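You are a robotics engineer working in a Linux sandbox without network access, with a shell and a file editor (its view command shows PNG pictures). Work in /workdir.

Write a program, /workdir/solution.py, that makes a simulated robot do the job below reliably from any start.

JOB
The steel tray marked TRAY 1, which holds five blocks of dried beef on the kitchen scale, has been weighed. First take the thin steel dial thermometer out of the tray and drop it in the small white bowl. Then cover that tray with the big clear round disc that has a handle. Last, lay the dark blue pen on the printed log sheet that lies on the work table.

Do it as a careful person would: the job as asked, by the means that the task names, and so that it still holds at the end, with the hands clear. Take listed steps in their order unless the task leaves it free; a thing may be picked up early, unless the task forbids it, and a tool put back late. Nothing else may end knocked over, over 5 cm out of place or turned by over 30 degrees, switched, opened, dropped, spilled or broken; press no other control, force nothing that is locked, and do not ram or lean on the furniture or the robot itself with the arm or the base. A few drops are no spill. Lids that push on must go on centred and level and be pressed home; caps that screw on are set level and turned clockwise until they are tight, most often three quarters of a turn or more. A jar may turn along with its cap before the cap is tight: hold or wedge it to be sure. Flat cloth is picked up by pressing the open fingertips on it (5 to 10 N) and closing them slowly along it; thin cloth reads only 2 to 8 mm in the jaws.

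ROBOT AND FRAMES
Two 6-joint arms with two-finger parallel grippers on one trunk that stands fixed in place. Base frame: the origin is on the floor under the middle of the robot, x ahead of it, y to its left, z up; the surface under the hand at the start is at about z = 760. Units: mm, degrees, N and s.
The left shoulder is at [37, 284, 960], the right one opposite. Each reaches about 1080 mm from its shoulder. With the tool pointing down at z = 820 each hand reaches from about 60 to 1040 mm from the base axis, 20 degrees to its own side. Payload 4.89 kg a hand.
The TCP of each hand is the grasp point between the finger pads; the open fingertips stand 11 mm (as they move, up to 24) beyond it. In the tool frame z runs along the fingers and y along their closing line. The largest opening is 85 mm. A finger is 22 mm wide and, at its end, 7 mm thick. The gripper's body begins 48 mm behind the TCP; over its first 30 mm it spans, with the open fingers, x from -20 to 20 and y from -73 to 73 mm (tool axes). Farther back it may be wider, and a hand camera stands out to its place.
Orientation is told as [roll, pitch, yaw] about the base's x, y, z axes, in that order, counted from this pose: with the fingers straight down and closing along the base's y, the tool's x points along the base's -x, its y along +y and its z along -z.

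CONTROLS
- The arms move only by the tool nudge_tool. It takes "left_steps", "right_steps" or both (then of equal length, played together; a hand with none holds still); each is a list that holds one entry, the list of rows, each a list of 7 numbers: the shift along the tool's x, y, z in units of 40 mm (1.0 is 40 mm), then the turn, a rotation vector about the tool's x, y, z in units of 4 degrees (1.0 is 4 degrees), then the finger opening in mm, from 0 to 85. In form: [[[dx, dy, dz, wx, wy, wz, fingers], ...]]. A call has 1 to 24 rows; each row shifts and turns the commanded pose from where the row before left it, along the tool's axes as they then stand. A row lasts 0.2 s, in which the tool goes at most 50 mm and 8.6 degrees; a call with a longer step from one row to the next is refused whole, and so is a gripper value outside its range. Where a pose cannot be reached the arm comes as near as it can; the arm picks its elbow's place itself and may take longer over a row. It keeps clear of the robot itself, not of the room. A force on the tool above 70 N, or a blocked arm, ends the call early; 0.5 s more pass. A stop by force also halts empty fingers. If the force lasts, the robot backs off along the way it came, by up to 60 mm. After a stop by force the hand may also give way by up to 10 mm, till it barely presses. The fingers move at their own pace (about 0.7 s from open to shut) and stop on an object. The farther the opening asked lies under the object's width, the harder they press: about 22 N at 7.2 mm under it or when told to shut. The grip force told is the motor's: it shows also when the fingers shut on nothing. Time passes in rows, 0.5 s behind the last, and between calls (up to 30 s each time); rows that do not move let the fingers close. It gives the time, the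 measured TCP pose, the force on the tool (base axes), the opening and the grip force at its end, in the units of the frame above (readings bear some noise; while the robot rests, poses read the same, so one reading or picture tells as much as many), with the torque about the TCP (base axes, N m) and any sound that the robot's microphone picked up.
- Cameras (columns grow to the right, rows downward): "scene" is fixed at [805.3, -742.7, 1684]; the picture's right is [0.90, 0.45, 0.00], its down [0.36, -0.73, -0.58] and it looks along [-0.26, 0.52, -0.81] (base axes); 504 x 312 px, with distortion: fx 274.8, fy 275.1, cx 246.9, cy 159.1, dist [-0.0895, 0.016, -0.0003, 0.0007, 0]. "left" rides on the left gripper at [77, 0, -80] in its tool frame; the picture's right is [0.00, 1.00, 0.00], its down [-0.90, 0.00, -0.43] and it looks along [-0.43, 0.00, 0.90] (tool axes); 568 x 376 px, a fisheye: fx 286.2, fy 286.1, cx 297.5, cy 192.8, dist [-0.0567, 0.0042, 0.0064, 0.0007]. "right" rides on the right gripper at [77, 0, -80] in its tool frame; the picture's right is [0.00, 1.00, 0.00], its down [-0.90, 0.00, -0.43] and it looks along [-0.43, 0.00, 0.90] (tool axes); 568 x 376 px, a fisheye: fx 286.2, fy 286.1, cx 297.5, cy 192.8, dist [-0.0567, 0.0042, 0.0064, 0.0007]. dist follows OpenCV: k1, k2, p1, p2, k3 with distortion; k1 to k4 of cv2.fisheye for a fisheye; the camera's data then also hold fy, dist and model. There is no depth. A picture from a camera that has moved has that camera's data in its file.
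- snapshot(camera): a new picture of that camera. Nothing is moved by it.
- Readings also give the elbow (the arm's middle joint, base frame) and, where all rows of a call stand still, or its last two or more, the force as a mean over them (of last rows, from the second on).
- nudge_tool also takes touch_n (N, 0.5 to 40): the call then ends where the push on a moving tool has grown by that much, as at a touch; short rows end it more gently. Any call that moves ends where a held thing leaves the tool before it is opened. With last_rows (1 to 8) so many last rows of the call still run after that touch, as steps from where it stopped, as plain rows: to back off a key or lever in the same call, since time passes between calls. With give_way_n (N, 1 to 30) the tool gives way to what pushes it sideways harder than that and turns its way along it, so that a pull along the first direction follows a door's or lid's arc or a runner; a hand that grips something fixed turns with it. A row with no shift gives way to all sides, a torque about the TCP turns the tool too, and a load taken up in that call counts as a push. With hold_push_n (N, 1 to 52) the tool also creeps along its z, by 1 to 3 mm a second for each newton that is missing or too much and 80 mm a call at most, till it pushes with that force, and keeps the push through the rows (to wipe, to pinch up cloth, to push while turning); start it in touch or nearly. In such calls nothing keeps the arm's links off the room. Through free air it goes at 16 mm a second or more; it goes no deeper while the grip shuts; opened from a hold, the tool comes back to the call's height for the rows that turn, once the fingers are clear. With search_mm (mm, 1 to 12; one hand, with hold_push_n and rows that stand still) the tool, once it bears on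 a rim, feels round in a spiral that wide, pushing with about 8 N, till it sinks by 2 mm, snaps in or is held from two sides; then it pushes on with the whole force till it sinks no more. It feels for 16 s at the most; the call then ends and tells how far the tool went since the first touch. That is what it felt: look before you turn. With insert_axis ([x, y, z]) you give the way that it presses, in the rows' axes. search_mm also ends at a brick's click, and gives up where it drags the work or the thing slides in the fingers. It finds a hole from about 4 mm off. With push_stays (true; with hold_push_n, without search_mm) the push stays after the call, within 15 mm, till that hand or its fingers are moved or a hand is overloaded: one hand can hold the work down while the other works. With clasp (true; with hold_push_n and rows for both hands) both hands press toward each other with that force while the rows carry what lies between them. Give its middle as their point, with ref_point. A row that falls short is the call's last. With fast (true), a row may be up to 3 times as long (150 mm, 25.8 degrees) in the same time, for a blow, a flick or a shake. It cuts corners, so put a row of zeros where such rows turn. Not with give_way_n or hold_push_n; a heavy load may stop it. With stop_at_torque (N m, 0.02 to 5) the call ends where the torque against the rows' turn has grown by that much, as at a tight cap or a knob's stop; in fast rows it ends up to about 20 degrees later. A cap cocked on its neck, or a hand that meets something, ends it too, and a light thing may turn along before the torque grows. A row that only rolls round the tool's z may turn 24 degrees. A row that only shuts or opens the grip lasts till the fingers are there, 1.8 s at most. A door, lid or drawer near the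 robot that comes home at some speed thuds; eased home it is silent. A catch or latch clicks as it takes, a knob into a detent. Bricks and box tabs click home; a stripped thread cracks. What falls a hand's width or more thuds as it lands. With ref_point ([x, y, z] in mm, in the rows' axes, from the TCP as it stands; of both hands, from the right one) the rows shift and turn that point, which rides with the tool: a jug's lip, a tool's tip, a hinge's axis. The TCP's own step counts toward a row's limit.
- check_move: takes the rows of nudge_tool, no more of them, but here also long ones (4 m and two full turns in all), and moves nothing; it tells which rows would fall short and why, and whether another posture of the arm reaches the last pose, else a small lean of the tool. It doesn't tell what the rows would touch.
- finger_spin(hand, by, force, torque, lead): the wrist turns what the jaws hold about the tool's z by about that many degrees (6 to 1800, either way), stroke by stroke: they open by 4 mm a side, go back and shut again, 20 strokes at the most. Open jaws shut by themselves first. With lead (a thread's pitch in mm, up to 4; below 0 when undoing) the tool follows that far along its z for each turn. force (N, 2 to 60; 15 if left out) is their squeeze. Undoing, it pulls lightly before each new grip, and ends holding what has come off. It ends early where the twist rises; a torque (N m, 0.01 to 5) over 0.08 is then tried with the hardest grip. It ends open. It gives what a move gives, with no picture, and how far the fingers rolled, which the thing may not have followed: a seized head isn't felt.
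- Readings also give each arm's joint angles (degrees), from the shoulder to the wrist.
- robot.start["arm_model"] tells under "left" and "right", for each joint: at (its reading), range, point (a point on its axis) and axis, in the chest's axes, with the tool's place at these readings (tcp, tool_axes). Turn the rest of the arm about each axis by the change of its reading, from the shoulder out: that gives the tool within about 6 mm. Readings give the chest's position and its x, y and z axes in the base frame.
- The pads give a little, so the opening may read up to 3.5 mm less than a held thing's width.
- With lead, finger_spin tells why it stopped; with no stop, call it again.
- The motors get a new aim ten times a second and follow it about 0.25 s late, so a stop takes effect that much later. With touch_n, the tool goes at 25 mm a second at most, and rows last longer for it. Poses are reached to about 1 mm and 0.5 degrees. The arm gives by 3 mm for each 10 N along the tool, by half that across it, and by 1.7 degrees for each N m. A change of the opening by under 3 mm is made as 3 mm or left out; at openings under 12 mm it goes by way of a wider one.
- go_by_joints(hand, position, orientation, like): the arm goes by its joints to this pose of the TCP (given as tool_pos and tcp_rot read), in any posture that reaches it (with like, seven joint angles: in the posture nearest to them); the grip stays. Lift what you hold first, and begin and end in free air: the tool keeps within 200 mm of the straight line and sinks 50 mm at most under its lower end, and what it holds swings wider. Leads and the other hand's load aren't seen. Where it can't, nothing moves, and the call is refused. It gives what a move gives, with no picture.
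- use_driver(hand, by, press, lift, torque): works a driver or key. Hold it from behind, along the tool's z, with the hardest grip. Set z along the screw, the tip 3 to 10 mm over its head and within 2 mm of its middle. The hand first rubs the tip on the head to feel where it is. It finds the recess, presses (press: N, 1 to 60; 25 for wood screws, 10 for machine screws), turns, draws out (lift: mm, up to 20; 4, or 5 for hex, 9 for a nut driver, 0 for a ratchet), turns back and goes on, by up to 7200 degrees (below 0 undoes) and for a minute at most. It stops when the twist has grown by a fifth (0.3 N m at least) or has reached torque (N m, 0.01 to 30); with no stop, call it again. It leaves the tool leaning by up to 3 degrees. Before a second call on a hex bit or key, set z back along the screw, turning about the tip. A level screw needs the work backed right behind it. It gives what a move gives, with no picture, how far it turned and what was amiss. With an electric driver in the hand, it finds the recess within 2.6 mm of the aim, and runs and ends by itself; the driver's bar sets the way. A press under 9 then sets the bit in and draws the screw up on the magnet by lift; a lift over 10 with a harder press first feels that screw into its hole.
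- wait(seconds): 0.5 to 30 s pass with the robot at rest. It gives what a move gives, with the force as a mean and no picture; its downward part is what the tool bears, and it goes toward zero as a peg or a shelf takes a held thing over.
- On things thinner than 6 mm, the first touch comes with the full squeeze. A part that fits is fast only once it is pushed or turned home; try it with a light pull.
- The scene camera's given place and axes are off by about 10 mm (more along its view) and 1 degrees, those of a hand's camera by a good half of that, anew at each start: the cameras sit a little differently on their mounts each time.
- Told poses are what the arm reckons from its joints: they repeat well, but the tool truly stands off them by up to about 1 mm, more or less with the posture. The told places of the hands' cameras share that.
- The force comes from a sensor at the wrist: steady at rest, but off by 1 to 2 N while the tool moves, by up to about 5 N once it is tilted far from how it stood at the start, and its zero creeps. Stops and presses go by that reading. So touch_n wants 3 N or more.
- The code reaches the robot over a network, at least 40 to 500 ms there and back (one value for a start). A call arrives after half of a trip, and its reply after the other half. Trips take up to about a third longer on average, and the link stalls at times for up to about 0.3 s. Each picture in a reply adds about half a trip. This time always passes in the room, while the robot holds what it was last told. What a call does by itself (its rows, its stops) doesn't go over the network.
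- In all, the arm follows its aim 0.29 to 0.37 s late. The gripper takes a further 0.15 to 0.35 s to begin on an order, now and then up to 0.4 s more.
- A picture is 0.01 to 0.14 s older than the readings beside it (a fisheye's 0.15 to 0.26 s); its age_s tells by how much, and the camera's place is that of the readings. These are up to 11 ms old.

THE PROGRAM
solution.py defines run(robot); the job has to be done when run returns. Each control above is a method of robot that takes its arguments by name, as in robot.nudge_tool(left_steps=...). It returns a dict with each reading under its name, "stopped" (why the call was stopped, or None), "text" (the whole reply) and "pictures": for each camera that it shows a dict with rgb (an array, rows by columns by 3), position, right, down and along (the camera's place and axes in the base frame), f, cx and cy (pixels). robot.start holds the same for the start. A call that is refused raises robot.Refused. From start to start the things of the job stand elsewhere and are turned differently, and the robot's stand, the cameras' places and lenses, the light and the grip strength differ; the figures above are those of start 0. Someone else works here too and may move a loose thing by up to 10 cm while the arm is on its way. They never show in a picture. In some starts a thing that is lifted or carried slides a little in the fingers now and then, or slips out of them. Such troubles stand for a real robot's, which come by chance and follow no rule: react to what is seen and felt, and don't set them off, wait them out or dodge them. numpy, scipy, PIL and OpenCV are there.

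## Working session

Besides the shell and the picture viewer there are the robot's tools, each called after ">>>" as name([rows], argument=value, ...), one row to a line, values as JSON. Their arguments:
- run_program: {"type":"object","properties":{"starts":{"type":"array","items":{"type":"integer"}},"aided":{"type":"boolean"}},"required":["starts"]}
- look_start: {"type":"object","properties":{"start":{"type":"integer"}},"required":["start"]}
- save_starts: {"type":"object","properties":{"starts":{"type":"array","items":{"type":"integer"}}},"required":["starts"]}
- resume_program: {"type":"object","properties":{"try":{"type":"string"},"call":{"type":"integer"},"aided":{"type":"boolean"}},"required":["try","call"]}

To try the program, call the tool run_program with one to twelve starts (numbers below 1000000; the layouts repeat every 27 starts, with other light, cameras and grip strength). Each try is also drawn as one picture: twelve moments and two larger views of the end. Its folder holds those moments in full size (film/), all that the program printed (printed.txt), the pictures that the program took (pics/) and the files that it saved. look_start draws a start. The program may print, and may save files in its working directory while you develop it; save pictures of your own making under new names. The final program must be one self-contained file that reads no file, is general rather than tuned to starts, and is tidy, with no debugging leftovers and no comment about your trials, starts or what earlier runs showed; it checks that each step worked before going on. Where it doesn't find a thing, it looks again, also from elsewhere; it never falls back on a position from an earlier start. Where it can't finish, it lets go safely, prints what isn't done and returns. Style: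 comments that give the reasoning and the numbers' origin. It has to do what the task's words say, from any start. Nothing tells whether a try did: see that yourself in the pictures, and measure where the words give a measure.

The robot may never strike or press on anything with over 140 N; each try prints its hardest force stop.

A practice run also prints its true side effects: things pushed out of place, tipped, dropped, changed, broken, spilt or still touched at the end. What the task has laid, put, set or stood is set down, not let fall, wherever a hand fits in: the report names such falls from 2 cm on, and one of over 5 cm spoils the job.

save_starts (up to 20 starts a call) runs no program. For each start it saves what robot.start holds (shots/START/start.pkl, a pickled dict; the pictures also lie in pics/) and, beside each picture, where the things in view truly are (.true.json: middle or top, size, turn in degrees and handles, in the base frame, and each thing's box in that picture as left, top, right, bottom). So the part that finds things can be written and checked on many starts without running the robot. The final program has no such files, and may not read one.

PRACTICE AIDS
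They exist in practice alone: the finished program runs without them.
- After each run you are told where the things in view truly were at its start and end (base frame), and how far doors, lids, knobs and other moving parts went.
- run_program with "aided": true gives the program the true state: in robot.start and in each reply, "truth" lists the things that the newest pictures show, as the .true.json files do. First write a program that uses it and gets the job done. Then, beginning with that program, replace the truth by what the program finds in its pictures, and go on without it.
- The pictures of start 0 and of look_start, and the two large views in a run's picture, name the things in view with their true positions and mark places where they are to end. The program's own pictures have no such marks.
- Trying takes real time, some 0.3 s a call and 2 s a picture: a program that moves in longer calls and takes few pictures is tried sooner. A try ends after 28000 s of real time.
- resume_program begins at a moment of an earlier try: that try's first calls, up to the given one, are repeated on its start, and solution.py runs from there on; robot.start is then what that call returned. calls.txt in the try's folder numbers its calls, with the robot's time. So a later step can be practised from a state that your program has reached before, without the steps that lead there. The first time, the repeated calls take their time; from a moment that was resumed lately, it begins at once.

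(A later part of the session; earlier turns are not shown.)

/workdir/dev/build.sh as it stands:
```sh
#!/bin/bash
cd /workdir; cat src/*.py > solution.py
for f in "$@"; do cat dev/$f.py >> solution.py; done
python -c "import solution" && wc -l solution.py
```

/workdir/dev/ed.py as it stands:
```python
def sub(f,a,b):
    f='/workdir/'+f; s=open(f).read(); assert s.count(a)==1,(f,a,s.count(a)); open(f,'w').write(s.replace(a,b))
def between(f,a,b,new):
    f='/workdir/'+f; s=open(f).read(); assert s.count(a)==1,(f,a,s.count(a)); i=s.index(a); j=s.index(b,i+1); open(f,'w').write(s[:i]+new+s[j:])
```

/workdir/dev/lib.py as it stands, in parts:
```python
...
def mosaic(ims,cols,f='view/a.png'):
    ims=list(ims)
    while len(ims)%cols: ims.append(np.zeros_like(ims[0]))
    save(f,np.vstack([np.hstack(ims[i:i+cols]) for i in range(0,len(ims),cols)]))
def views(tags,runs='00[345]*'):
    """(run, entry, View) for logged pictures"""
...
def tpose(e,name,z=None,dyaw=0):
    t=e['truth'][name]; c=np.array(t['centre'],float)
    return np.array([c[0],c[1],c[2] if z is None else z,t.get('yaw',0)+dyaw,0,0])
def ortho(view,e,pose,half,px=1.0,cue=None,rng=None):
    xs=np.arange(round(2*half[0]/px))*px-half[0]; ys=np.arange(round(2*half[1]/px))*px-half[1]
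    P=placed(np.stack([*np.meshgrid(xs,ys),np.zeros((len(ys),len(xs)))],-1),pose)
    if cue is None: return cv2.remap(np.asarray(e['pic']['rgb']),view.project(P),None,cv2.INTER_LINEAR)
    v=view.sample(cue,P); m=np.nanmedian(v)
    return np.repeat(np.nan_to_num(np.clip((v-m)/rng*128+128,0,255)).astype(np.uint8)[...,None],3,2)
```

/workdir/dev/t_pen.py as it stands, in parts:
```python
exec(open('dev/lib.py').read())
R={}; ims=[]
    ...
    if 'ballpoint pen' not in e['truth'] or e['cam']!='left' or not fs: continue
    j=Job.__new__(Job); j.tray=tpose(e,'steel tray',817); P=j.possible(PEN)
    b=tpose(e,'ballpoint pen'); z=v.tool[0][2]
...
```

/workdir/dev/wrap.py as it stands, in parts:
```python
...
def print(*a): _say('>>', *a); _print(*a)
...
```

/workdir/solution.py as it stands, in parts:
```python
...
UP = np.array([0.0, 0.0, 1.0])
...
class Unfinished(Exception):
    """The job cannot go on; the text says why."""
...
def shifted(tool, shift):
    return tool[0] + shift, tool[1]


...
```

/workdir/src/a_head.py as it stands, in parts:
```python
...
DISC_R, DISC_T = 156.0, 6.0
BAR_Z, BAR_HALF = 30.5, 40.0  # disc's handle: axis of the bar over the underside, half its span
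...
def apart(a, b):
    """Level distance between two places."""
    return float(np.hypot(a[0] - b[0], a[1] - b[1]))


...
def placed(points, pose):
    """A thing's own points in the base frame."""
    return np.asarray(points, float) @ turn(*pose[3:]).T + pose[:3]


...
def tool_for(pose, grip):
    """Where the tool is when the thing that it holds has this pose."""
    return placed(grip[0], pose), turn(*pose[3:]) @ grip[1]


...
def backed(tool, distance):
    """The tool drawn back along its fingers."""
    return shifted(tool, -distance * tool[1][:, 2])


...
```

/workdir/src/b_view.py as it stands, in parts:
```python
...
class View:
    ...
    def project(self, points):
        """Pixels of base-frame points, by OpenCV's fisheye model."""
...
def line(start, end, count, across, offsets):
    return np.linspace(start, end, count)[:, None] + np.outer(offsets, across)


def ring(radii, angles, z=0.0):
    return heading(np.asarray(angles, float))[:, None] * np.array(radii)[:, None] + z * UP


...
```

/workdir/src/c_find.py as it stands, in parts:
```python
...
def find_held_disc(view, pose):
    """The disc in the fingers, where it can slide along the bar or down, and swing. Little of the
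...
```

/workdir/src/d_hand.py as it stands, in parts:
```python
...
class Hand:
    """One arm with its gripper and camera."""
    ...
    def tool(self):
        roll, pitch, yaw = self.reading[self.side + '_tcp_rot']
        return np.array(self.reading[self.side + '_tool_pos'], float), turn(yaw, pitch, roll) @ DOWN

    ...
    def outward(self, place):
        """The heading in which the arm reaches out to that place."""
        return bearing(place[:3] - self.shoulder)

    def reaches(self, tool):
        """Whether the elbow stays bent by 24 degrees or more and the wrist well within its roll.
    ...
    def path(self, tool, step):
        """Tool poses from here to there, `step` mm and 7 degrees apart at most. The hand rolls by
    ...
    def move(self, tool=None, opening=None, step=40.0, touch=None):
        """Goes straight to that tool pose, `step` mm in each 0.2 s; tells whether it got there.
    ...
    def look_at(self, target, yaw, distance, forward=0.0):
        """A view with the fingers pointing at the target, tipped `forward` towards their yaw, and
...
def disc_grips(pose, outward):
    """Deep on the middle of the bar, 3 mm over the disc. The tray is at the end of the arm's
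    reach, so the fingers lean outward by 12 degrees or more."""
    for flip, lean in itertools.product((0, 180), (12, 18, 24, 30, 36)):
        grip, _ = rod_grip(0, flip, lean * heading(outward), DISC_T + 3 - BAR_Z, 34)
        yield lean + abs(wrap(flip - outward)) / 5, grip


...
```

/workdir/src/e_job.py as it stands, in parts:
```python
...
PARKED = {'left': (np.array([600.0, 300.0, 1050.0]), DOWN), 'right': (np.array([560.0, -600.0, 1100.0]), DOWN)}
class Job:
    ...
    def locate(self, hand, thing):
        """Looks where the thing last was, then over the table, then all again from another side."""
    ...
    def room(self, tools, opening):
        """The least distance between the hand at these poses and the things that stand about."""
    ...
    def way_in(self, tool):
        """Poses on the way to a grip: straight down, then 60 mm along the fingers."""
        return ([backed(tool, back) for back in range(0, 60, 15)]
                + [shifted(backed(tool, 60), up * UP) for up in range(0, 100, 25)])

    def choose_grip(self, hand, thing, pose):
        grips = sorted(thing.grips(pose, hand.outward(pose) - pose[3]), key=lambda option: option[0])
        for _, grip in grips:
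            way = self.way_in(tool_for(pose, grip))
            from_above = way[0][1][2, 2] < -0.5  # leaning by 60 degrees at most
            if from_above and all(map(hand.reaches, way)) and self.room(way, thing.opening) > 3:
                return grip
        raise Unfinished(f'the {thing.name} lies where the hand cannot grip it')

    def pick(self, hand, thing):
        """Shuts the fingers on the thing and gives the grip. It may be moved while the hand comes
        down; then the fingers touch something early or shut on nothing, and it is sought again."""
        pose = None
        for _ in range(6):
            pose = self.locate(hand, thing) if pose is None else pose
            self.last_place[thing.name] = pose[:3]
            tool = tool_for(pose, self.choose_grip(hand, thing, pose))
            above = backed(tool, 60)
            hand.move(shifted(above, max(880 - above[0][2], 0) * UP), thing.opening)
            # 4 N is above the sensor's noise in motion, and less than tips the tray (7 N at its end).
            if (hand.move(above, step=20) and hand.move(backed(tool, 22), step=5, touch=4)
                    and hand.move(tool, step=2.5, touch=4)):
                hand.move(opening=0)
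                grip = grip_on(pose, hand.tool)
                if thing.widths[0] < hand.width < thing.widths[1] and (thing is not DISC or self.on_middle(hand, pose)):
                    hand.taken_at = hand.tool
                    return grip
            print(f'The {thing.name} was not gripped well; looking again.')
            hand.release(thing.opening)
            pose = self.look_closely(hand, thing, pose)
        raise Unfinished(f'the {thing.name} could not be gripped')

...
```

```bash
cd /workdir && for s in 29 32 33 35 31 36; do echo == $s; grep -B7 -A4 'slipped' runs/013_start$s/trace.txt | grep -v '^--' | cut -c1-150 | grep -v 'not in its' | head -26; done
```

```text
== 29
 95.6 l [ 434. -272.  796.] yaw -9 lean 12 w 34.0 F [-0. -0.  1.] el 80 
 97.4 l [ 434. -272.  796.] yaw -9 lean 12 w 7.6 F [-0. -0.  0.] el 80 
  #15 find_held_disc [ 436. -275.  788.  170.    0.    0.] seen 0.24 err [ 2. -2. -2.] true yaw 171.0 tilt 0 0.6s
100.2 l [ 434. -272.  812.] yaw -9 lean 12 w 7.6 F [ 0.  0. -6.] el 79 
102.2 l [ 434. -272.  878.] yaw -9 lean 12 w 7.6 F [ 0.  0. -5.] el 77 
  #16 find_held_disc [ 436. -275.  872.  170.   -0.   -0.] seen 0.24 err [ 2. -2.  0.] true yaw 171.0 tilt 0 1.2s
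105.5 l [ 502. -117.  877.] yaw 7 lean 12 w 0.0 F [ 0.  0. -0.] el 95 NOT THERE [602. 117. 877.] stopped in row 7 (left hand): the held thing left the
>> The disc slipped out of the fingers.
107.0 l [ 501. -117.  924.] yaw 7 lean 11 w 0.0 F [ 0. -0. -0.] el 93 
110.0 l [ 755.  141. 1028.] yaw 0 lean 36 w 85.1 F [-1.  1. -1.] el 96 
  #17 find_tray [896.  84. 817. -96.   0.   0.] seen 0.70 err [-1.  1.  0.] true yaw -96.0 tilt 0 0.6s
  #17 find_disc [808.  26. 833. 140.  12.   6.] seen 0.17 err [330. 200.  42.] true yaw -179.0 tilt 0 3.7s
131.9 l [ 473. -167.  856.] yaw 1 lean 12 w 34.5 F [-1.  1.  1.] el 92 
134.5 l [ 477. -173.  819.] yaw 1 lean 12 w 34.5 F [ 0. -0.  0.] el 92 
137.4 l [ 480. -177.  797.] yaw 1 lean 12 w 34.5 F [-0.  0.  0.] el 91 
139.2 l [ 480. -176.  797.] yaw 1 lean 12 w 7.6 F [ 0. -0.  0.] el 92 
  #22 find_held_disc [ 483. -178.  788.    0.    0.    0.] seen 0.29 err [ 3.  0. -2.] true yaw -179.0 tilt 0 0.7s
142.0 l [ 480. -176.  812.] yaw 1 lean 12 w 7.6 F [ 0.  0. -5.] el 91 
143.8 l [ 480. -177.  879.] yaw 1 lean 12 w 0.0 F [-0.  0. -0.] el 89 NOT THERE [ 480. -176.  878.] stopped in row 6 (left hand): the held thing left 
>> The disc slipped out of the fingers.
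145.3 l [ 479. -177.  925.] yaw 1 lean 12 w 0.0 F [ 0. -0. -0.] el 86 
148.5 l [ 755.  141. 1028.] yaw -0 lean 36 w 85.1 F [1. 0. 0.] el 96 
  #23 find_tray [896.  85. 817. -96.   0.   0.] seen 0.69 err [-1.  2.  0.] true yaw -96.0 tilt 0 0.5s
  #23 find_disc [850.  81. 848.  18.   0.   0.] seen 0.13 err [370. 267.  56.] true yaw 180.0 tilt 0 2.1s
== 32
 88.8 l [ 425. -210.  856.] yaw -14 lean 12 w 34.6 F [0. 1. 0.] el 90 
 91.5 l [ 429. -216.  819.] yaw -14 lean 12 w 34.6 F [0. 1. 0.] el 90 
 94.5 l [ 432. -220.  797.] yaw -14 lean 12 w 34.6 F [0. 1. 0.] el 89 
 96.4 l [ 432. -220.  797.] yaw -14 lean 12 w 7.6 F [-0.  2.  1.] el 89 
  #15 find_held_disc [ 434. -223.  790.  166.    0.    0.] seen 0.46 err [ 0. -1. -0.] true yaw 166.0 tilt 0 0.8s
 99.1 l [ 431. -220.  811.] yaw -14 lean 12 w 7.6 F [ 0.  1. -6.] el 89 
100.8 l [ 432. -220.  878.] yaw -14 lean 12 w 0.0 F [ 0.  0. -1.] el 87 NOT THERE [ 431. -220.  877.] stopped in row 6 (left hand): the held thing lef
>> The disc slipped out of the fingers.
102.3 l [ 431. -220.  925.] yaw -14 lean 12 w 0.0 F [0. 0. 0.] el 84 
106.0 l [ 749.  124. 1055.] yaw -0 lean 24 w 85.1 F [-1.  2.  0.] el 83 
  #16 find_tray [846.  83. 817. -96.   0.   0.] seen 0.73 err [-1. -0.  0.] true yaw -96.0 tilt 0 0.4s
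  #16 find_disc [728.  58. 853. -81.  11.  28.] seen 0.13 err [301. 284.  63.] true yaw 166.0 tilt 0 3.1s
127.8 l [ 425. -212.  856.] yaw -13 lean 12 w 33.8 F [0. 1. 0.] el 90 
130.4 l [ 428. -220.  818.] yaw -13 lean 12 w 33.8 F [0. 1. 0.] el 89 
133.3 l [ 431. -224.  797.] yaw -14 lean 12 w 33.8 F [0. 1. 0.] el 89 
135.1 l [ 431. -223.  797.] yaw -14 lean 12 w 7.6 F [1. 1. 1.] el 89 
  #21 find_held_disc [ 434. -224.  790.  166.    0.    0.] seen 0.46 err [ 2. -0. -0.] true yaw 166.0 tilt 0 0.6s
137.9 l [ 431. -223.  814.] yaw -14 lean 12 w 7.6 F [-1.  3.  2.] el 89 
139.3 l [ 431. -223.  859.] yaw -14 lean 12 w 0.0 F [-0.  1. -0.] el 87 NOT THERE [ 431. -223.  880.] stopped in row 4 (left hand): the held thing lef
>> The disc slipped out of the fingers.
141.0 l [ 430. -223.  925.] yaw -14 lean 12 w 0.0 F [ 0.  0. -0.] el 84 
144.6 l [ 749.  124. 1055.] yaw -0 lean 24 w 85.1 F [-1.  1.  0.] el 83 
  #22 find_tray [846.  83. 817. -96.   0.   0.] seen 0.72 err [-1. -0.  0.] true yaw -96.0 tilt 0 0.5s
  #22 find_disc [791. 176. 848.  21.   0.   0.] seen 0.14 err [361. 403.  56.] true yaw 166.0 tilt 0 2.4s
== 33
100.5 l [ 450. -201.  856.] yaw -108 lean 12 w 34.5 F [0. 0. 1.] el 89 
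103.3 l [ 455. -207.  819.] yaw -108 lean 12 w 34.5 F [1. 1. 1.] el 88 
106.3 l [ 458. -211.  797.] yaw -108 lean 12 w 34.5 F [ 1. -0.  1.] el 88 
108.3 l [ 457. -211.  796.] yaw -108 lean 12 w 7.5 F [-0. -1.  1.] el 88 
  #15 find_held_disc [ 458. -214.  790.   73.    0.    0.] seen 0.43 err [ 0. -1. -0.] true yaw -107.0 tilt 0 1.0s
111.5 l [ 458. -211.  814.] yaw -108 lean 12 w 7.5 F [ 0. -1.  0.] el 88 
112.9 l [ 458. -211.  849.] yaw -108 lean 12 w 0.0 F [-0. -0.  0.] el 87 NOT THERE [ 458. -211.  880.] stopped in row 3 (left hand): the held thing le
>> The disc slipped out of the fingers.
114.9 l [ 457. -211.  925.] yaw -108 lean 12 w 0.0 F [0. 0. 0.] el 83 
120.2 l [ 753.  141. 1028.] yaw 0 lean 36 w 85.2 F [ 0. -1. -0.] el 96 
  #16 find_tray [895.  85. 817. -96.   0.   0.] seen 0.67 err [-2.  2.  0.] true yaw -96.0 tilt 0 1.0s
  #16 find_disc [845.  82. 848. 106.   0.   0.] seen 0.12 err [383. 296.  56.] true yaw -107.0 tilt 0 3.1s
== 35
 99.8 l [ 400. -120.  796.] yaw -86 lean 12 w 7.6 F [0. 1. 0.] el 108 
  #15 find_held_disc [ 403. -123.  788.   95.    0.    0.] seen 0.73 err [ 2. -2. -2.] true yaw -85.0 tilt 0 1.3s
102.7 l [ 400. -120.  813.] yaw -86 lean 12 w 7.9 F [ 0.  1. -0.] el 108 
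104.8 l [ 401. -120.  877.] yaw -86 lean 12 w 7.9 F [ 0.  0. -6.] el 106 
  #16 find_held_disc [ 406. -119.  857.   95.   -1.    2.] seen 0.63 err [3. 2. 3.] true yaw -85.0 tilt 1 0.8s
107.3 l [ 400. -118.  891.] yaw -86 lean 14 w 7.9 F [ 1.  0. -7.] el 107 
110.1 l [501.  73. 892.] yaw -60 lean 13 w 0.0 F [ 1. -0. -1.] el 119 NOT THERE [547. 160. 892.] stopped in row 10 (left hand): the held thing left th
>> The disc slipped out of the fingers.
111.6 l [501.  73. 925.] yaw -60 lean 13 w 0.0 F [ 1. -0. -1.] el 117 
115.0 l [ 746.  170. 1054.] yaw 0 lean 24 w 85.1 F [ 0.  0. -0.] el 87 
  #17 find_tray [845. 133. 817. -96.   0.   0.] seen 0.73 err [-2.  0.  0.] true yaw -96.0 tilt 0 0.4s
  #17 find_disc [789. 229. 848.  17.   0.   0.] seen 0.11 err [302. 190.  56.] true yaw -64.0 tilt 0 2.2s
== 31
151.4 l [666. -48. 880.] yaw -89 lean 15 w 24.3 F [-1. -0.  1.] el 58 
152.8 l [666. -48. 846.] yaw -89 lean 15 w 24.3 F [-1. -1.  0.] el 59 
155.5 l [666. -38. 810.] yaw -89 lean 15 w 24.3 F [-1. -1.  1.] el 63 
158.3 l [666. -32. 787.] yaw -89 lean 15 w 24.3 F [-1. -0.  1.] el 65 
160.0 l [666. -32. 788.] yaw -89 lean 15 w 10.3 F [-1. -0.  1.] el 65 
161.7 l [666. -32. 806.] yaw -89 lean 15 w 10.3 F [-1. -1.  0.] el 65 
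163.5 l [564. -24. 806.] yaw -88 lean 15 w 0.0 F [-1. -1.  0.] el 83 NOT THERE [564. -23. 806.] stopped in row 6 (left hand): the held thing left the 
>> The pen slipped out of the fingers.
165.6 l [564. -24. 925.] yaw -89 lean 15 w 0.0 F [-1. -0.  0.] el 77 
169.7 l [ 698.  340. 1100.] yaw -0 lean 0 w 85.1 F [-0. -0.  0.] el 74 
  #24 find_sheet [758. 343. 760. -86.   0.   0.] seen 0.75 err [-1.  2.  0.] true yaw None tilt None 0.9s
  #25 find_pen [772. 180. 765. 226.   0.   0.] seen 0.53 err [173. 153.   0.] true yaw 89.0 tilt 0 1.0s
181.9 l [601.  27. 846.] yaw -90 lean 0 w 23.9 F [-1. -0.  1.] el 92 
184.5 l [601.  27. 808.] yaw -90 lean 0 w 23.9 F [-0. -0.  1.] el 93 
187.4 l [601.  27. 786.] yaw -90 lean 0 w 23.9 F [-0. -0.  1.] el 94 
189.1 l [601.  27. 786.] yaw -90 lean 0 w 10.3 F [-1. -0.  1.] el 94 
190.9 l [601.  27. 804.] yaw -90 lean 0 w 10.3 F [ 0.  0. -0.] el 93 
192.3 l [568.  30. 803.] yaw -90 lean 0 w 10.3 F [-1. -0.  1.] el 98 
198.2 l [593. 313. 804.] yaw 74 lean 0 w 0.0 F [-1. -1.  0.] el 116 NOT THERE [597. 348. 804.] stopped in row 24 (left hand): the held thing left the 
>> The pen slipped out of the fingers.
200.2 l [593. 313. 925.] yaw 74 lean 0 w 0.0 F [-0. -0.  0.] el 109 
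203.5 l [ 698.  343. 1100.] yaw -0 lean 0 w 85.1 F [-1. -0.  1.] el 74 
  #28 find_sheet [758. 343. 760. -86.   0.   0.] seen 0.76 err [-1.  2.  0.] true yaw None tilt None 0.9s
  #29 find_pen [595. 303. 765. 248.   0.   0.] seen 0.92 err [ 2. -2.  0.] true yaw -111.0 tilt 0 0.4s
== 36
151.5 l [557. 214. 808.] yaw -90 lean 0 w 23.7 F [ 0. -0.  0.] el 117 
154.3 l [557. 214. 786.] yaw -90 lean 0 w 23.7 F [ 0. -0.  0.] el 117 
156.1 l [557. 214. 786.] yaw -90 lean 0 w 10.3 F [ 0. -0.  0.] el 117 
157.9 l [557. 215. 804.] yaw -90 lean 0 w 10.3 F [ 0. -0. -1.] el 117 
159.1 l [557. 215. 804.] yaw -90 lean 0 w 10.3 F [ 0. -0. -1.] el 117 
161.3 l [599. 348. 804.] yaw -87 lean 0 w 10.3 F [-0. -1. -0.] el 116 
163.0 l [699. 339. 804.] yaw -87 lean 0 w 0.0 F [-0. -0. -0.] el 98 NOT THERE [699. 339. 804.] stopped in row 5 (left hand): the held thing left the t
>> The pen slipped out of the fingers.
165.0 l [698. 339. 925.] yaw -87 lean 0 w 0.0 F [ 0. -0. -1.] el 92 
168.6 l [ 699.  342. 1101.] yaw -0 lean 0 w 84.9 F [ 0. -0. -0.] el 74 
  #24 find_sheet [760. 342. 760. -87.   0.   0.] seen 0.74 err [1. 1. 0.] true yaw None tilt None 0.3s
  #25 find_pen [685. 343. 765. 273.   0.   0.] seen 0.91 err [1. 1. 0.] true yaw -88.0 tilt 0 0.4s
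```

```bash
cd /workdir && cat > dev/t1.py <<'E'
exec(open('dev/lib.py').read())
import re
ims=[]
for run in ('013_start35','013_start34','013_start33','013_start31'):
    V=[(e,v) for r,e,v in views('pen,disc',run) if v.tool[0][2]>1040]
    tr=tpose(V[0][0],'steel tray',760)
    mid=np.r_[600,50,760,0,0,0]; half=(400,550)
    d=[x for x in V if x[0]['tag']=='disc'][0]; p=[x for x in V if x[0]['tag']=='pen'][0]
    a=ortho(d[1],d[0],mid,half,2.0); b=ortho(p[1],p[0],mid,half,2.0)
    im=np.ascontiguousarray(np.concatenate([a[:len(a)*2//5],b[len(a)*2//5:]]))
    def px(q): return int((q[0]-200)/2),int((q[1]+500)/2)
    for x in range(200,1000,100): cv2.line(im,px((x,-500)),px((x,600)),(90,90,90),1); cv2.putText(im,str(x),px((x,-470)),0,0.35,(255,255,0),1)
    for y in range(-400,600,100): cv2.line(im,px((200,y)),px((1000,y)),(90,90,90),1); cv2.putText(im,str(y),px((200,y)),0,0.35,(255,255,0),1)
    P=[]
    for l in open('runs/'+run+'/trace.txt'):
        m=re.match(r'\s*\S+ l \[([^\]]*)\].* w (\S+)',l)
        if m:
            q=[float(t) for t in m[1].split()]; w=float(m[2])
            if P and P[-1][1]<13 and P[-1][1]>2 and w<13: cv2.line(im,px(P[-1][0]),px(q),(255,0,0) if P[-1][1]<9 else (0,255,0),1)
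            P.append((q,w))
    cv2.putText(im,'%s tray %d %d'%(run[4:],tr[0],tr[1]),(100,540),0,0.5,(255,255,0),1)
    ims.append(im)
mosaic(ims,4)
E
python dev/t1.py
```

```text
(no output)
```

View /workdir/view/a.png

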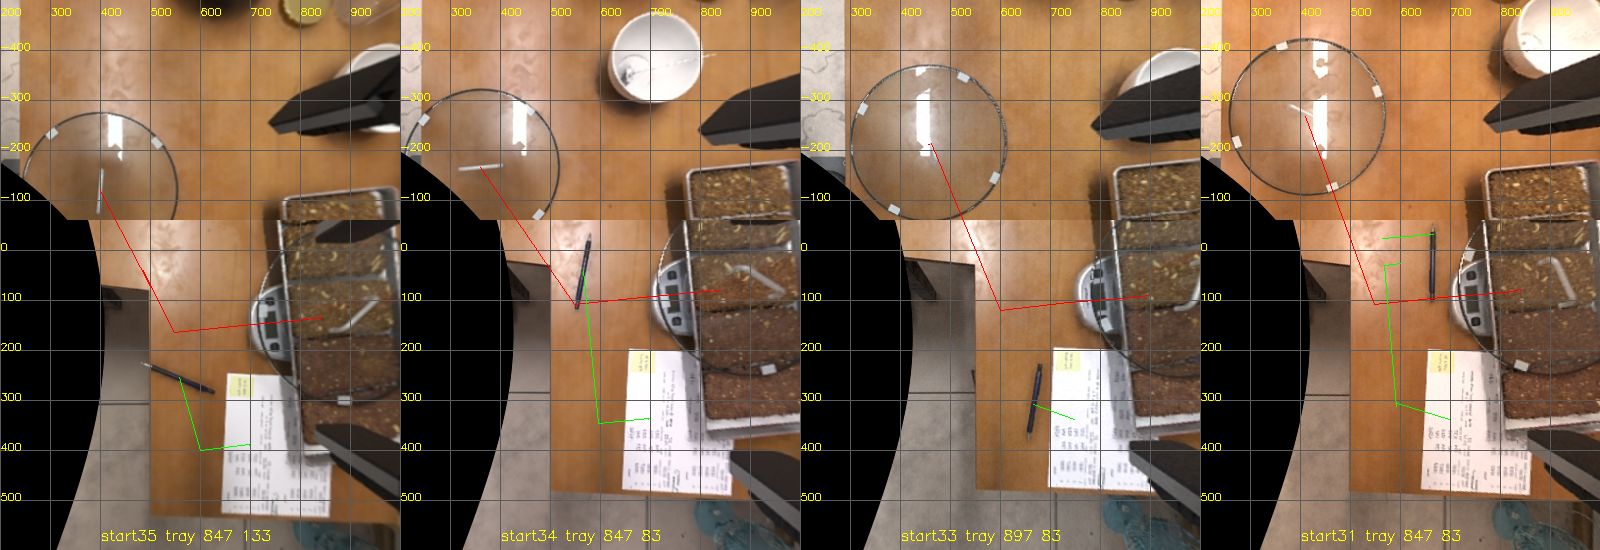

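```bash
cd /workdir && grep -B2 -A9 'NOT THERE \[ 328' runs/013_start27/trace.txt | cut -c1-170; cat > dev/probe.py <<'E'

def run(robot):
    np.set_printoptions(suppress=True, linewidth=200)
    L, R = Hand(robot, 'left'), Hand(robot, 'right')
    R.move(PARKED['right']); L.look_at(np.array([450, -220, 760.]), -45, 340)
    out = []
    for x, y in [(379, -317), (300, -360), (300, -280), (280, -200), (379, -407), (330, -400), (400, -430), (470, -420)]:
        for yaw in (0, -45, -90, -135):
          pose = np.array([x, y, 790.5, yaw, 0, 0]); res = []
          g = sorted(disc_grips(pose, L.outward(pose) - yaw), key=lambda o: o[0])[0][1]
          tool = tool_for(pose, g)
          ways = L.path(backed(tool, 60), 400)
          ways = [ways[0], backed(tool, 60), tool]
          rows = [[*map(float, (there - here) @ axes / 40), *map(float, Rotation.from_matrix(axes.T @ then).as_rotvec(degrees=True) / 4), 85.] for (here, axes), (there, then) in itertools.pairwise(ways)]
          r = robot.check_move(left_steps=[rows])
          out.append('%d %d %d %s %s' % (x, y, yaw, L.reaches(tool), r['text'][:330].replace('\n', ' ')))
    open('probe.txt', 'w').write('\n'.join(out))
E
dev/build.sh probe
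```

```text
 73.6 l [ 450. -221. 1101.] yaw -45 lean 0 w 85.1 F [-0.  0.  0.] el 49 
  #12 find_disc [ 379. -316.  790.    5.    0.    0.] seen 0.91 err [ 0.  1. -0.] true yaw 5.0 tilt 0 1.6s
 77.1 l [ 344. -308.  954.] yaw -1 lean 17 w 85.1 F [-0. -0.  1.] el 65 NOT THERE [ 328. -321.  931.] 
 78.9 l [ 379. -317.  941.] yaw 5 lean 0 w 85.1 F [-1.  0.  0.] el 54 
  #14 find_disc [ 379. -317.  790.    5.    0.    0.] seen 0.93 err [-0.  0. -0.] true yaw 5.0 tilt 0 0.4s
 81.3 l [ 374. -304.  880.] yaw 5 lean 12 w 33.9 F [-0. -0.  0.] el 76 
 82.6 l [ 373. -304.  856.] yaw 6 lean 12 w 33.9 F [-1. -1.  0.] el 77 
 85.1 l [ 377. -311.  818.] yaw 6 lean 12 w 33.9 F [-0. -0.  0.] el 77 
 87.8 l [ 378. -316.  797.] yaw 5 lean 12 w 33.9 F [-0. -1.  0.] el 76 
 89.5 l [ 378. -316.  797.] yaw 5 lean 12 w 7.7 F [-2.  1.  0.] el 76 
  #15 find_held_disc [ 379. -317.  788.    5.    0.    0.] seen 0.44 err [-0.  0. -2.] true yaw 5.0 tilt 0 0.7s
 91.8 l [ 379. -316.  812.] yaw 5 lean 12 w 7.7 F [-0. -1. -6.] el 76 
1158 solution.py
```

>>> run_program(starts=[27], aided=true)

```text
start 27: the program ran to its end; ended at 8 s after 35 calls; force stops 0; side effects: none; picture: runs/014_start27/film.png
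truly, at the start (base frame, mm): dial thermometer middle [845.0, -128.0, 819.0], turned 4.0 degrees; small bowl middle [847.0, -371.0, 794.0], turned -44.0 degrees; clear baffle disc middle [379.0, -317.0, 778.0], turned 5.0 degrees; steel tray middle [847.0, 83.0, 806.0], turned -96.0 degrees; ballpoint pen middle [579.0, 35.0, 765.0], turned -119.0 degrees; batch log sheet middle [759.0, 341.0, 760.0], its own corners [[644.0, 475.0, 760.0], [657.0, 197.0, 760.0], [873.0, 206.0, 760.0], [860.0, 485.0, 760.0]], 100% lying open; mixing bowl middle [630.0, -610.0, 810.0], turned -90.0 degrees; scale on key middle [738.0, 143.0, 785.0], slid to -0.0 (shut 0.0, open 2.0); jar lid middle [805.0, -540.0, 768.0], turned -90.0 degrees; beef and onion block middle [819.0, -124.0, 807.0], turned -96.0 degrees; tare key middle [729.0, 56.0, 785.0], slid to -0.0 (shut 0.0, open 2.0); door latch middle [935.0, 93.0, 1213.0], turned to 0.0 degrees (shut 0.0, open 90.0); quart jar middle [915.0, -545.0, 843.0], turned -90.0 degrees
truly, at the end (base frame, mm): dial thermometer middle [845.0, -128.0, 819.0], turned 4.0 degrees; small bowl middle [847.0, -371.0, 794.0], turned -44.0 degrees; clear baffle disc middle [379.0, -317.0, 778.0], turned 5.0 degrees; steel tray middle [847.0, 83.0, 806.0], turned -96.0 degrees; ballpoint pen middle [579.0, 35.0, 765.0], turned -119.0 degrees; batch log sheet middle [759.0, 341.0, 760.0], its own corners [[644.0, 475.0, 760.0], [657.0, 197.0, 760.0], [873.0, 206.0, 760.0], [860.0, 485.0, 760.0]], 100% lying open; mixing bowl middle [630.0, -610.0, 810.0], turned -90.0 degrees; scoop middle [615.0, -775.0, 781.0], turned 0.0 degrees; marker pen middle [749.0, -637.0, 768.0], turned 178.0 degrees; open foil bag middle [560.0, -925.0, 883.0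]; jar lid middle [810.0, -765.0, 815.0], turned -90.0 degrees; jar lid middle [805.0, -540.0, 768.0], turned -90.0 degrees; absorber jar middle [810.0, -765.0, 790.0], turned -90.0 degrees; quart jar middle [915.0, -545.0, 843.0], turned -90.0 degrees
truly, parts that move: scale on key slides from 0 (shut) to 2 (open) mm: -0 at the start, -0 to -0 on the way, -0 at the end; tare key slides from 0 (shut) to 2 (open) mm: -0 at the start, -0 to -0 on the way, -0 at the end; door latch turns from 0 (shut) to 90 (open) degrees: 0 at the start, 0 to 0 on the way, 0 at the end
```

```bash
cd /workdir && cut -c1-260 runs/014_start27/probe.txt; dev/build.sh wrap
```

```text
379 -317 0 True every row is in reach
379 -317 -45 True every row is in reach
379 -317 -90 True every row is in reach
379 -317 -135 True every row is in reach
300 -360 0 True left hand would fall short: row 1, 2 (row 1: the arm would meet the other arm; short by 56.0 mm and 9.0 degrees; another posture of the arm reaches the last pose)
300 -360 -45 True every row is in reach
300 -360 -90 True every row is in reach
300 -360 -135 True every row is in reach
300 -280 0 True left hand would fall short: row 1, 2 (row 1: the arm would meet the other arm; short by 17.0 mm and 3.0 degrees; another posture of the arm reaches the last pose)
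300 -280 -45 True every row is in reach
300 -280 -90 True every row is in reach
300 -280 -135 True every row is in reach
280 -200 0 True every row is in reach
280 -200 -45 True every row is in reach
280 -200 -90 True every row is in reach
280 -200 -135 True every row is in reach
379 -407 0 True every row is in reach
379 -407 -45 True every row is in reach
379 -407 -90 True every row is in reach
379 -407 -135 True every row is in reach
330 -400 0 True every row is in reach
330 -400 -45 True every row is in reach
330 -400 -90 True every row is in reach
330 -400 -135 True every row is in reach
400 -430 0 True every row is in reach
400 -430 -45 True every row is in reach
400 -430 -90 True every row is in reach
400 -430 -135 True every row is in reach
470 -420 0 True every row is in reach
470 -420 -45 True every row is in reach
470 -420 -90 True every row is in reach
470 -420 -135 True every row is in reach
1206 solution.py
```

```bash
cd /workdir && cat > dev/t_hd.py <<'E'
exec(open('dev/lib.py').read())
R=[]; ims=[]
for r,e,v in views('held_disc','01[0-3]*'):
    if v.tool[0][2]>805: continue
    p0=e['found'][0][1]; row=[find_held_disc(v,p0)[1]]
    for d in (-40,-25,25,40):
        q=np.r_[placed((d,0,0),p0),p0[3:]]; p,s=find_held_disc(v,q); row.append(s if apart(p,q)<12 else -1)
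    R.append(row)
    if row[0]<0.37:
        im=np.array(e['pic']['rgb']).copy()
        for x in v.project(placed(ring([DISC_R-2],range(0,360,5),3-BAR_Z)[:,0],p0)): cv2.circle(im,tuple(int(t) for t in x),1,(255,0,0),-1)
        cv2.putText(im,'%s %.2f'%(r,row[0]),(5,20),0,0.6,(255,255,0),2); ims.append(im)
R=np.array(R); print(len(R),np.sort(R[:,0])[:8],np.sort(R[:,1:].ravel())[-8:]); mosaic(ims[:6],3)
E
python dev/t_hd.py
```

```text
31 [0.28 0.3  0.32 0.36 0.38 0.38 0.41 0.42] [0.32 0.32 0.32 0.33 0.33 0.34 0.38 0.51]
```

View /workdir/view/a.png

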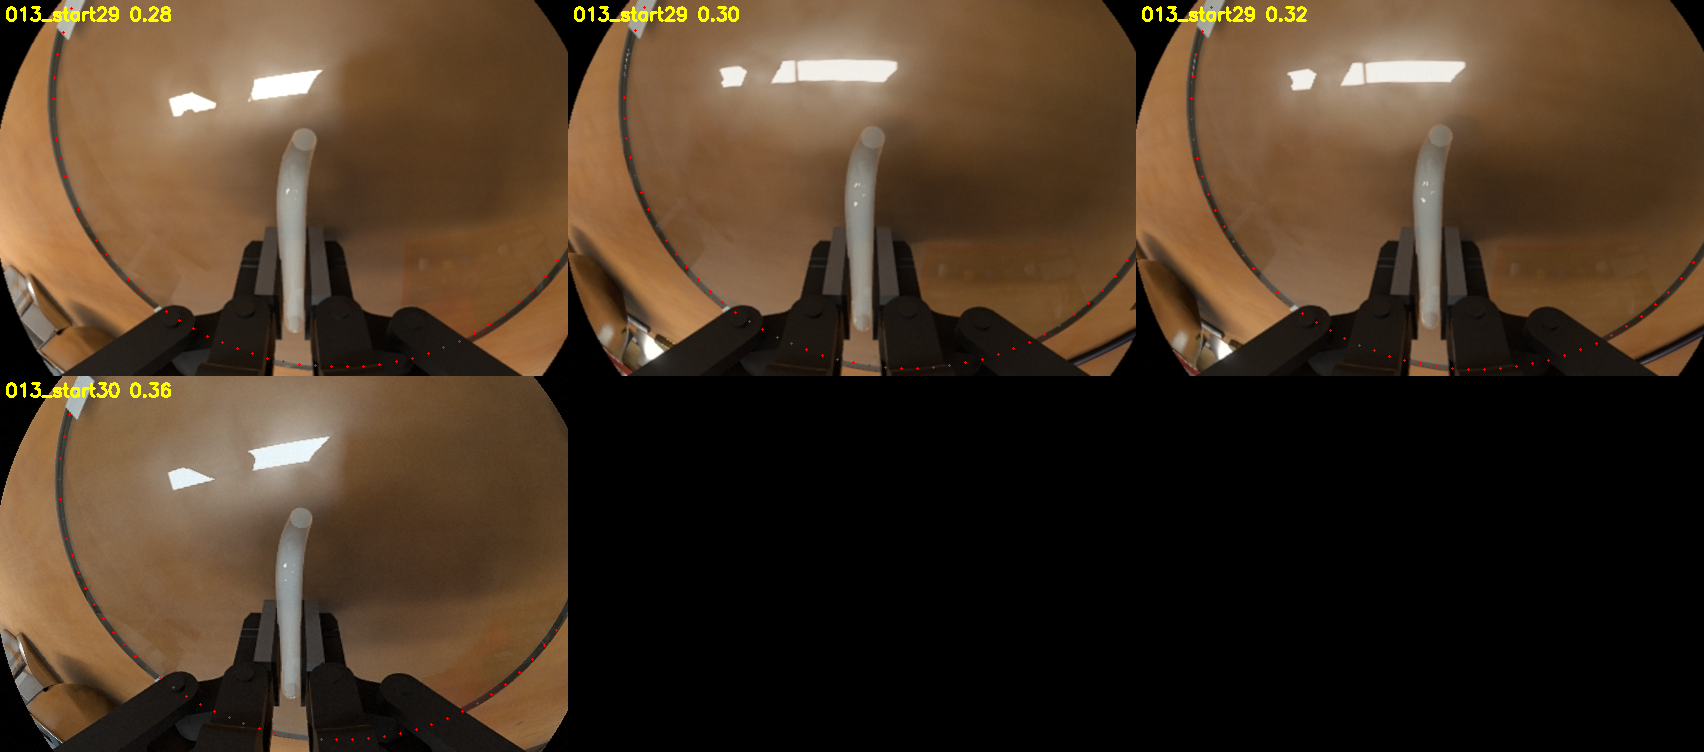

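```bash
cd /workdir && cat > dev/e1.py <<'E'
exec(open('dev/ed.py').read())
between('src/e_job.py','    def choose_grip','            # 4 N is above the sensor','''    def choose_grip(self, hand, thing, pose, blocked):
        """The cheapest grip that can be made. Those turned like the `blocked` tool axes come last."""
        def cost(option):
            axes = tool_for(pose, option[1])[1]
            return sum(axes[:, 0] @ other[:, 0] > 0.5 for other in blocked), option[0]

        for _, grip in sorted(thing.grips(pose, hand.outward(pose) - pose[3]), key=cost):
            way = self.way_in(tool_for(pose, grip))
            from_above = way[0][1][2, 2] < -0.5  # leaning by 60 degrees at most
            if from_above and all(map(hand.reaches, way)) and self.room(way, thing.opening) > 3:
                return grip
        raise Unfinished(f'the {thing.name} lies where the hand cannot grip it')

    def pick(self, hand, thing):
        """Shuts the fingers on the thing and gives the grip. It may be moved while the hand comes
        down; then the fingers touch something early or shut on nothing, and it is sought again."""
        pose, blocked = None, []
        for _ in range(6):
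            pose = self.locate(hand, thing) if pose is None else pose
            self.last_place[thing.name] = pose[:3]
            tool = tool_for(pose, self.choose_grip(hand, thing, pose, blocked))
            above = backed(tool, 60)
            hand.move(shifted(above, max(880 - above[0][2], 0) * UP), thing.opening)
''')
sub('src/e_job.py','''                    hand.taken_at = hand.tool
                    return grip
''','''                    hand.taken_at = hand.tool
                    return grip
            elif not hand.reading['stopped']:
                blocked.append(tool[1])  # the arm fell short, to keep clear of the robot itself
''')
E
python dev/e1.py; dev/build.sh; awk 'length>120{print FILENAME": "FNR": "length}' solution.py; python -m pyflakes solution.py 2>&1 | head; grep -n 'open(\|pickle\|truth' solution.py; md5sum solution.py; sed -n '/    def pick/,/could not be gripped/p' solution.py
```

```text
1147 solution.py
python3.13: No module named pyflakes
1d7746126af6055232ee11a404484a61  solution.py
    def pick(self, hand, thing):
        """Shuts the fingers on the thing and gives the grip. It may be moved while the hand comes
        down; then the fingers touch something early or shut on nothing, and it is sought again."""
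        pose, blocked = None, []
        for _ in range(6):
            pose = self.locate(hand, thing) if pose is None else pose
            self.last_place[thing.name] = pose[:3]
            tool = tool_for(pose, self.choose_grip(hand, thing, pose, blocked))
            above = backed(tool, 60)
            hand.move(shifted(above, max(880 - above[0][2], 0) * UP), thing.opening)
            # 4 N is above the sensor's noise in motion, and less than tips the tray (7 N at its end).
            if (hand.move(above, step=20) and hand.move(backed(tool, 22), step=5, touch=4)
                    and hand.move(tool, step=2.5, touch=4)):
                hand.move(opening=0)
                grip = grip_on(pose, hand.tool)
                if thing.widths[0] < hand.width < thing.widths[1] and (thing is not DISC or self.on_middle(hand, pose)):
                    hand.taken_at = hand.tool
                    return grip
            elif not hand.reading['stopped']:
                blocked.append(tool[1])  # the arm fell short, to keep clear of the robot itself
            print(f'The {thing.name} was not gripped well; looking again.')
            hand.release(thing.opening)
            pose = self.look_closely(hand, thing, pose)
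        raise Unfinished(f'the {thing.name} could not be gripped')
```

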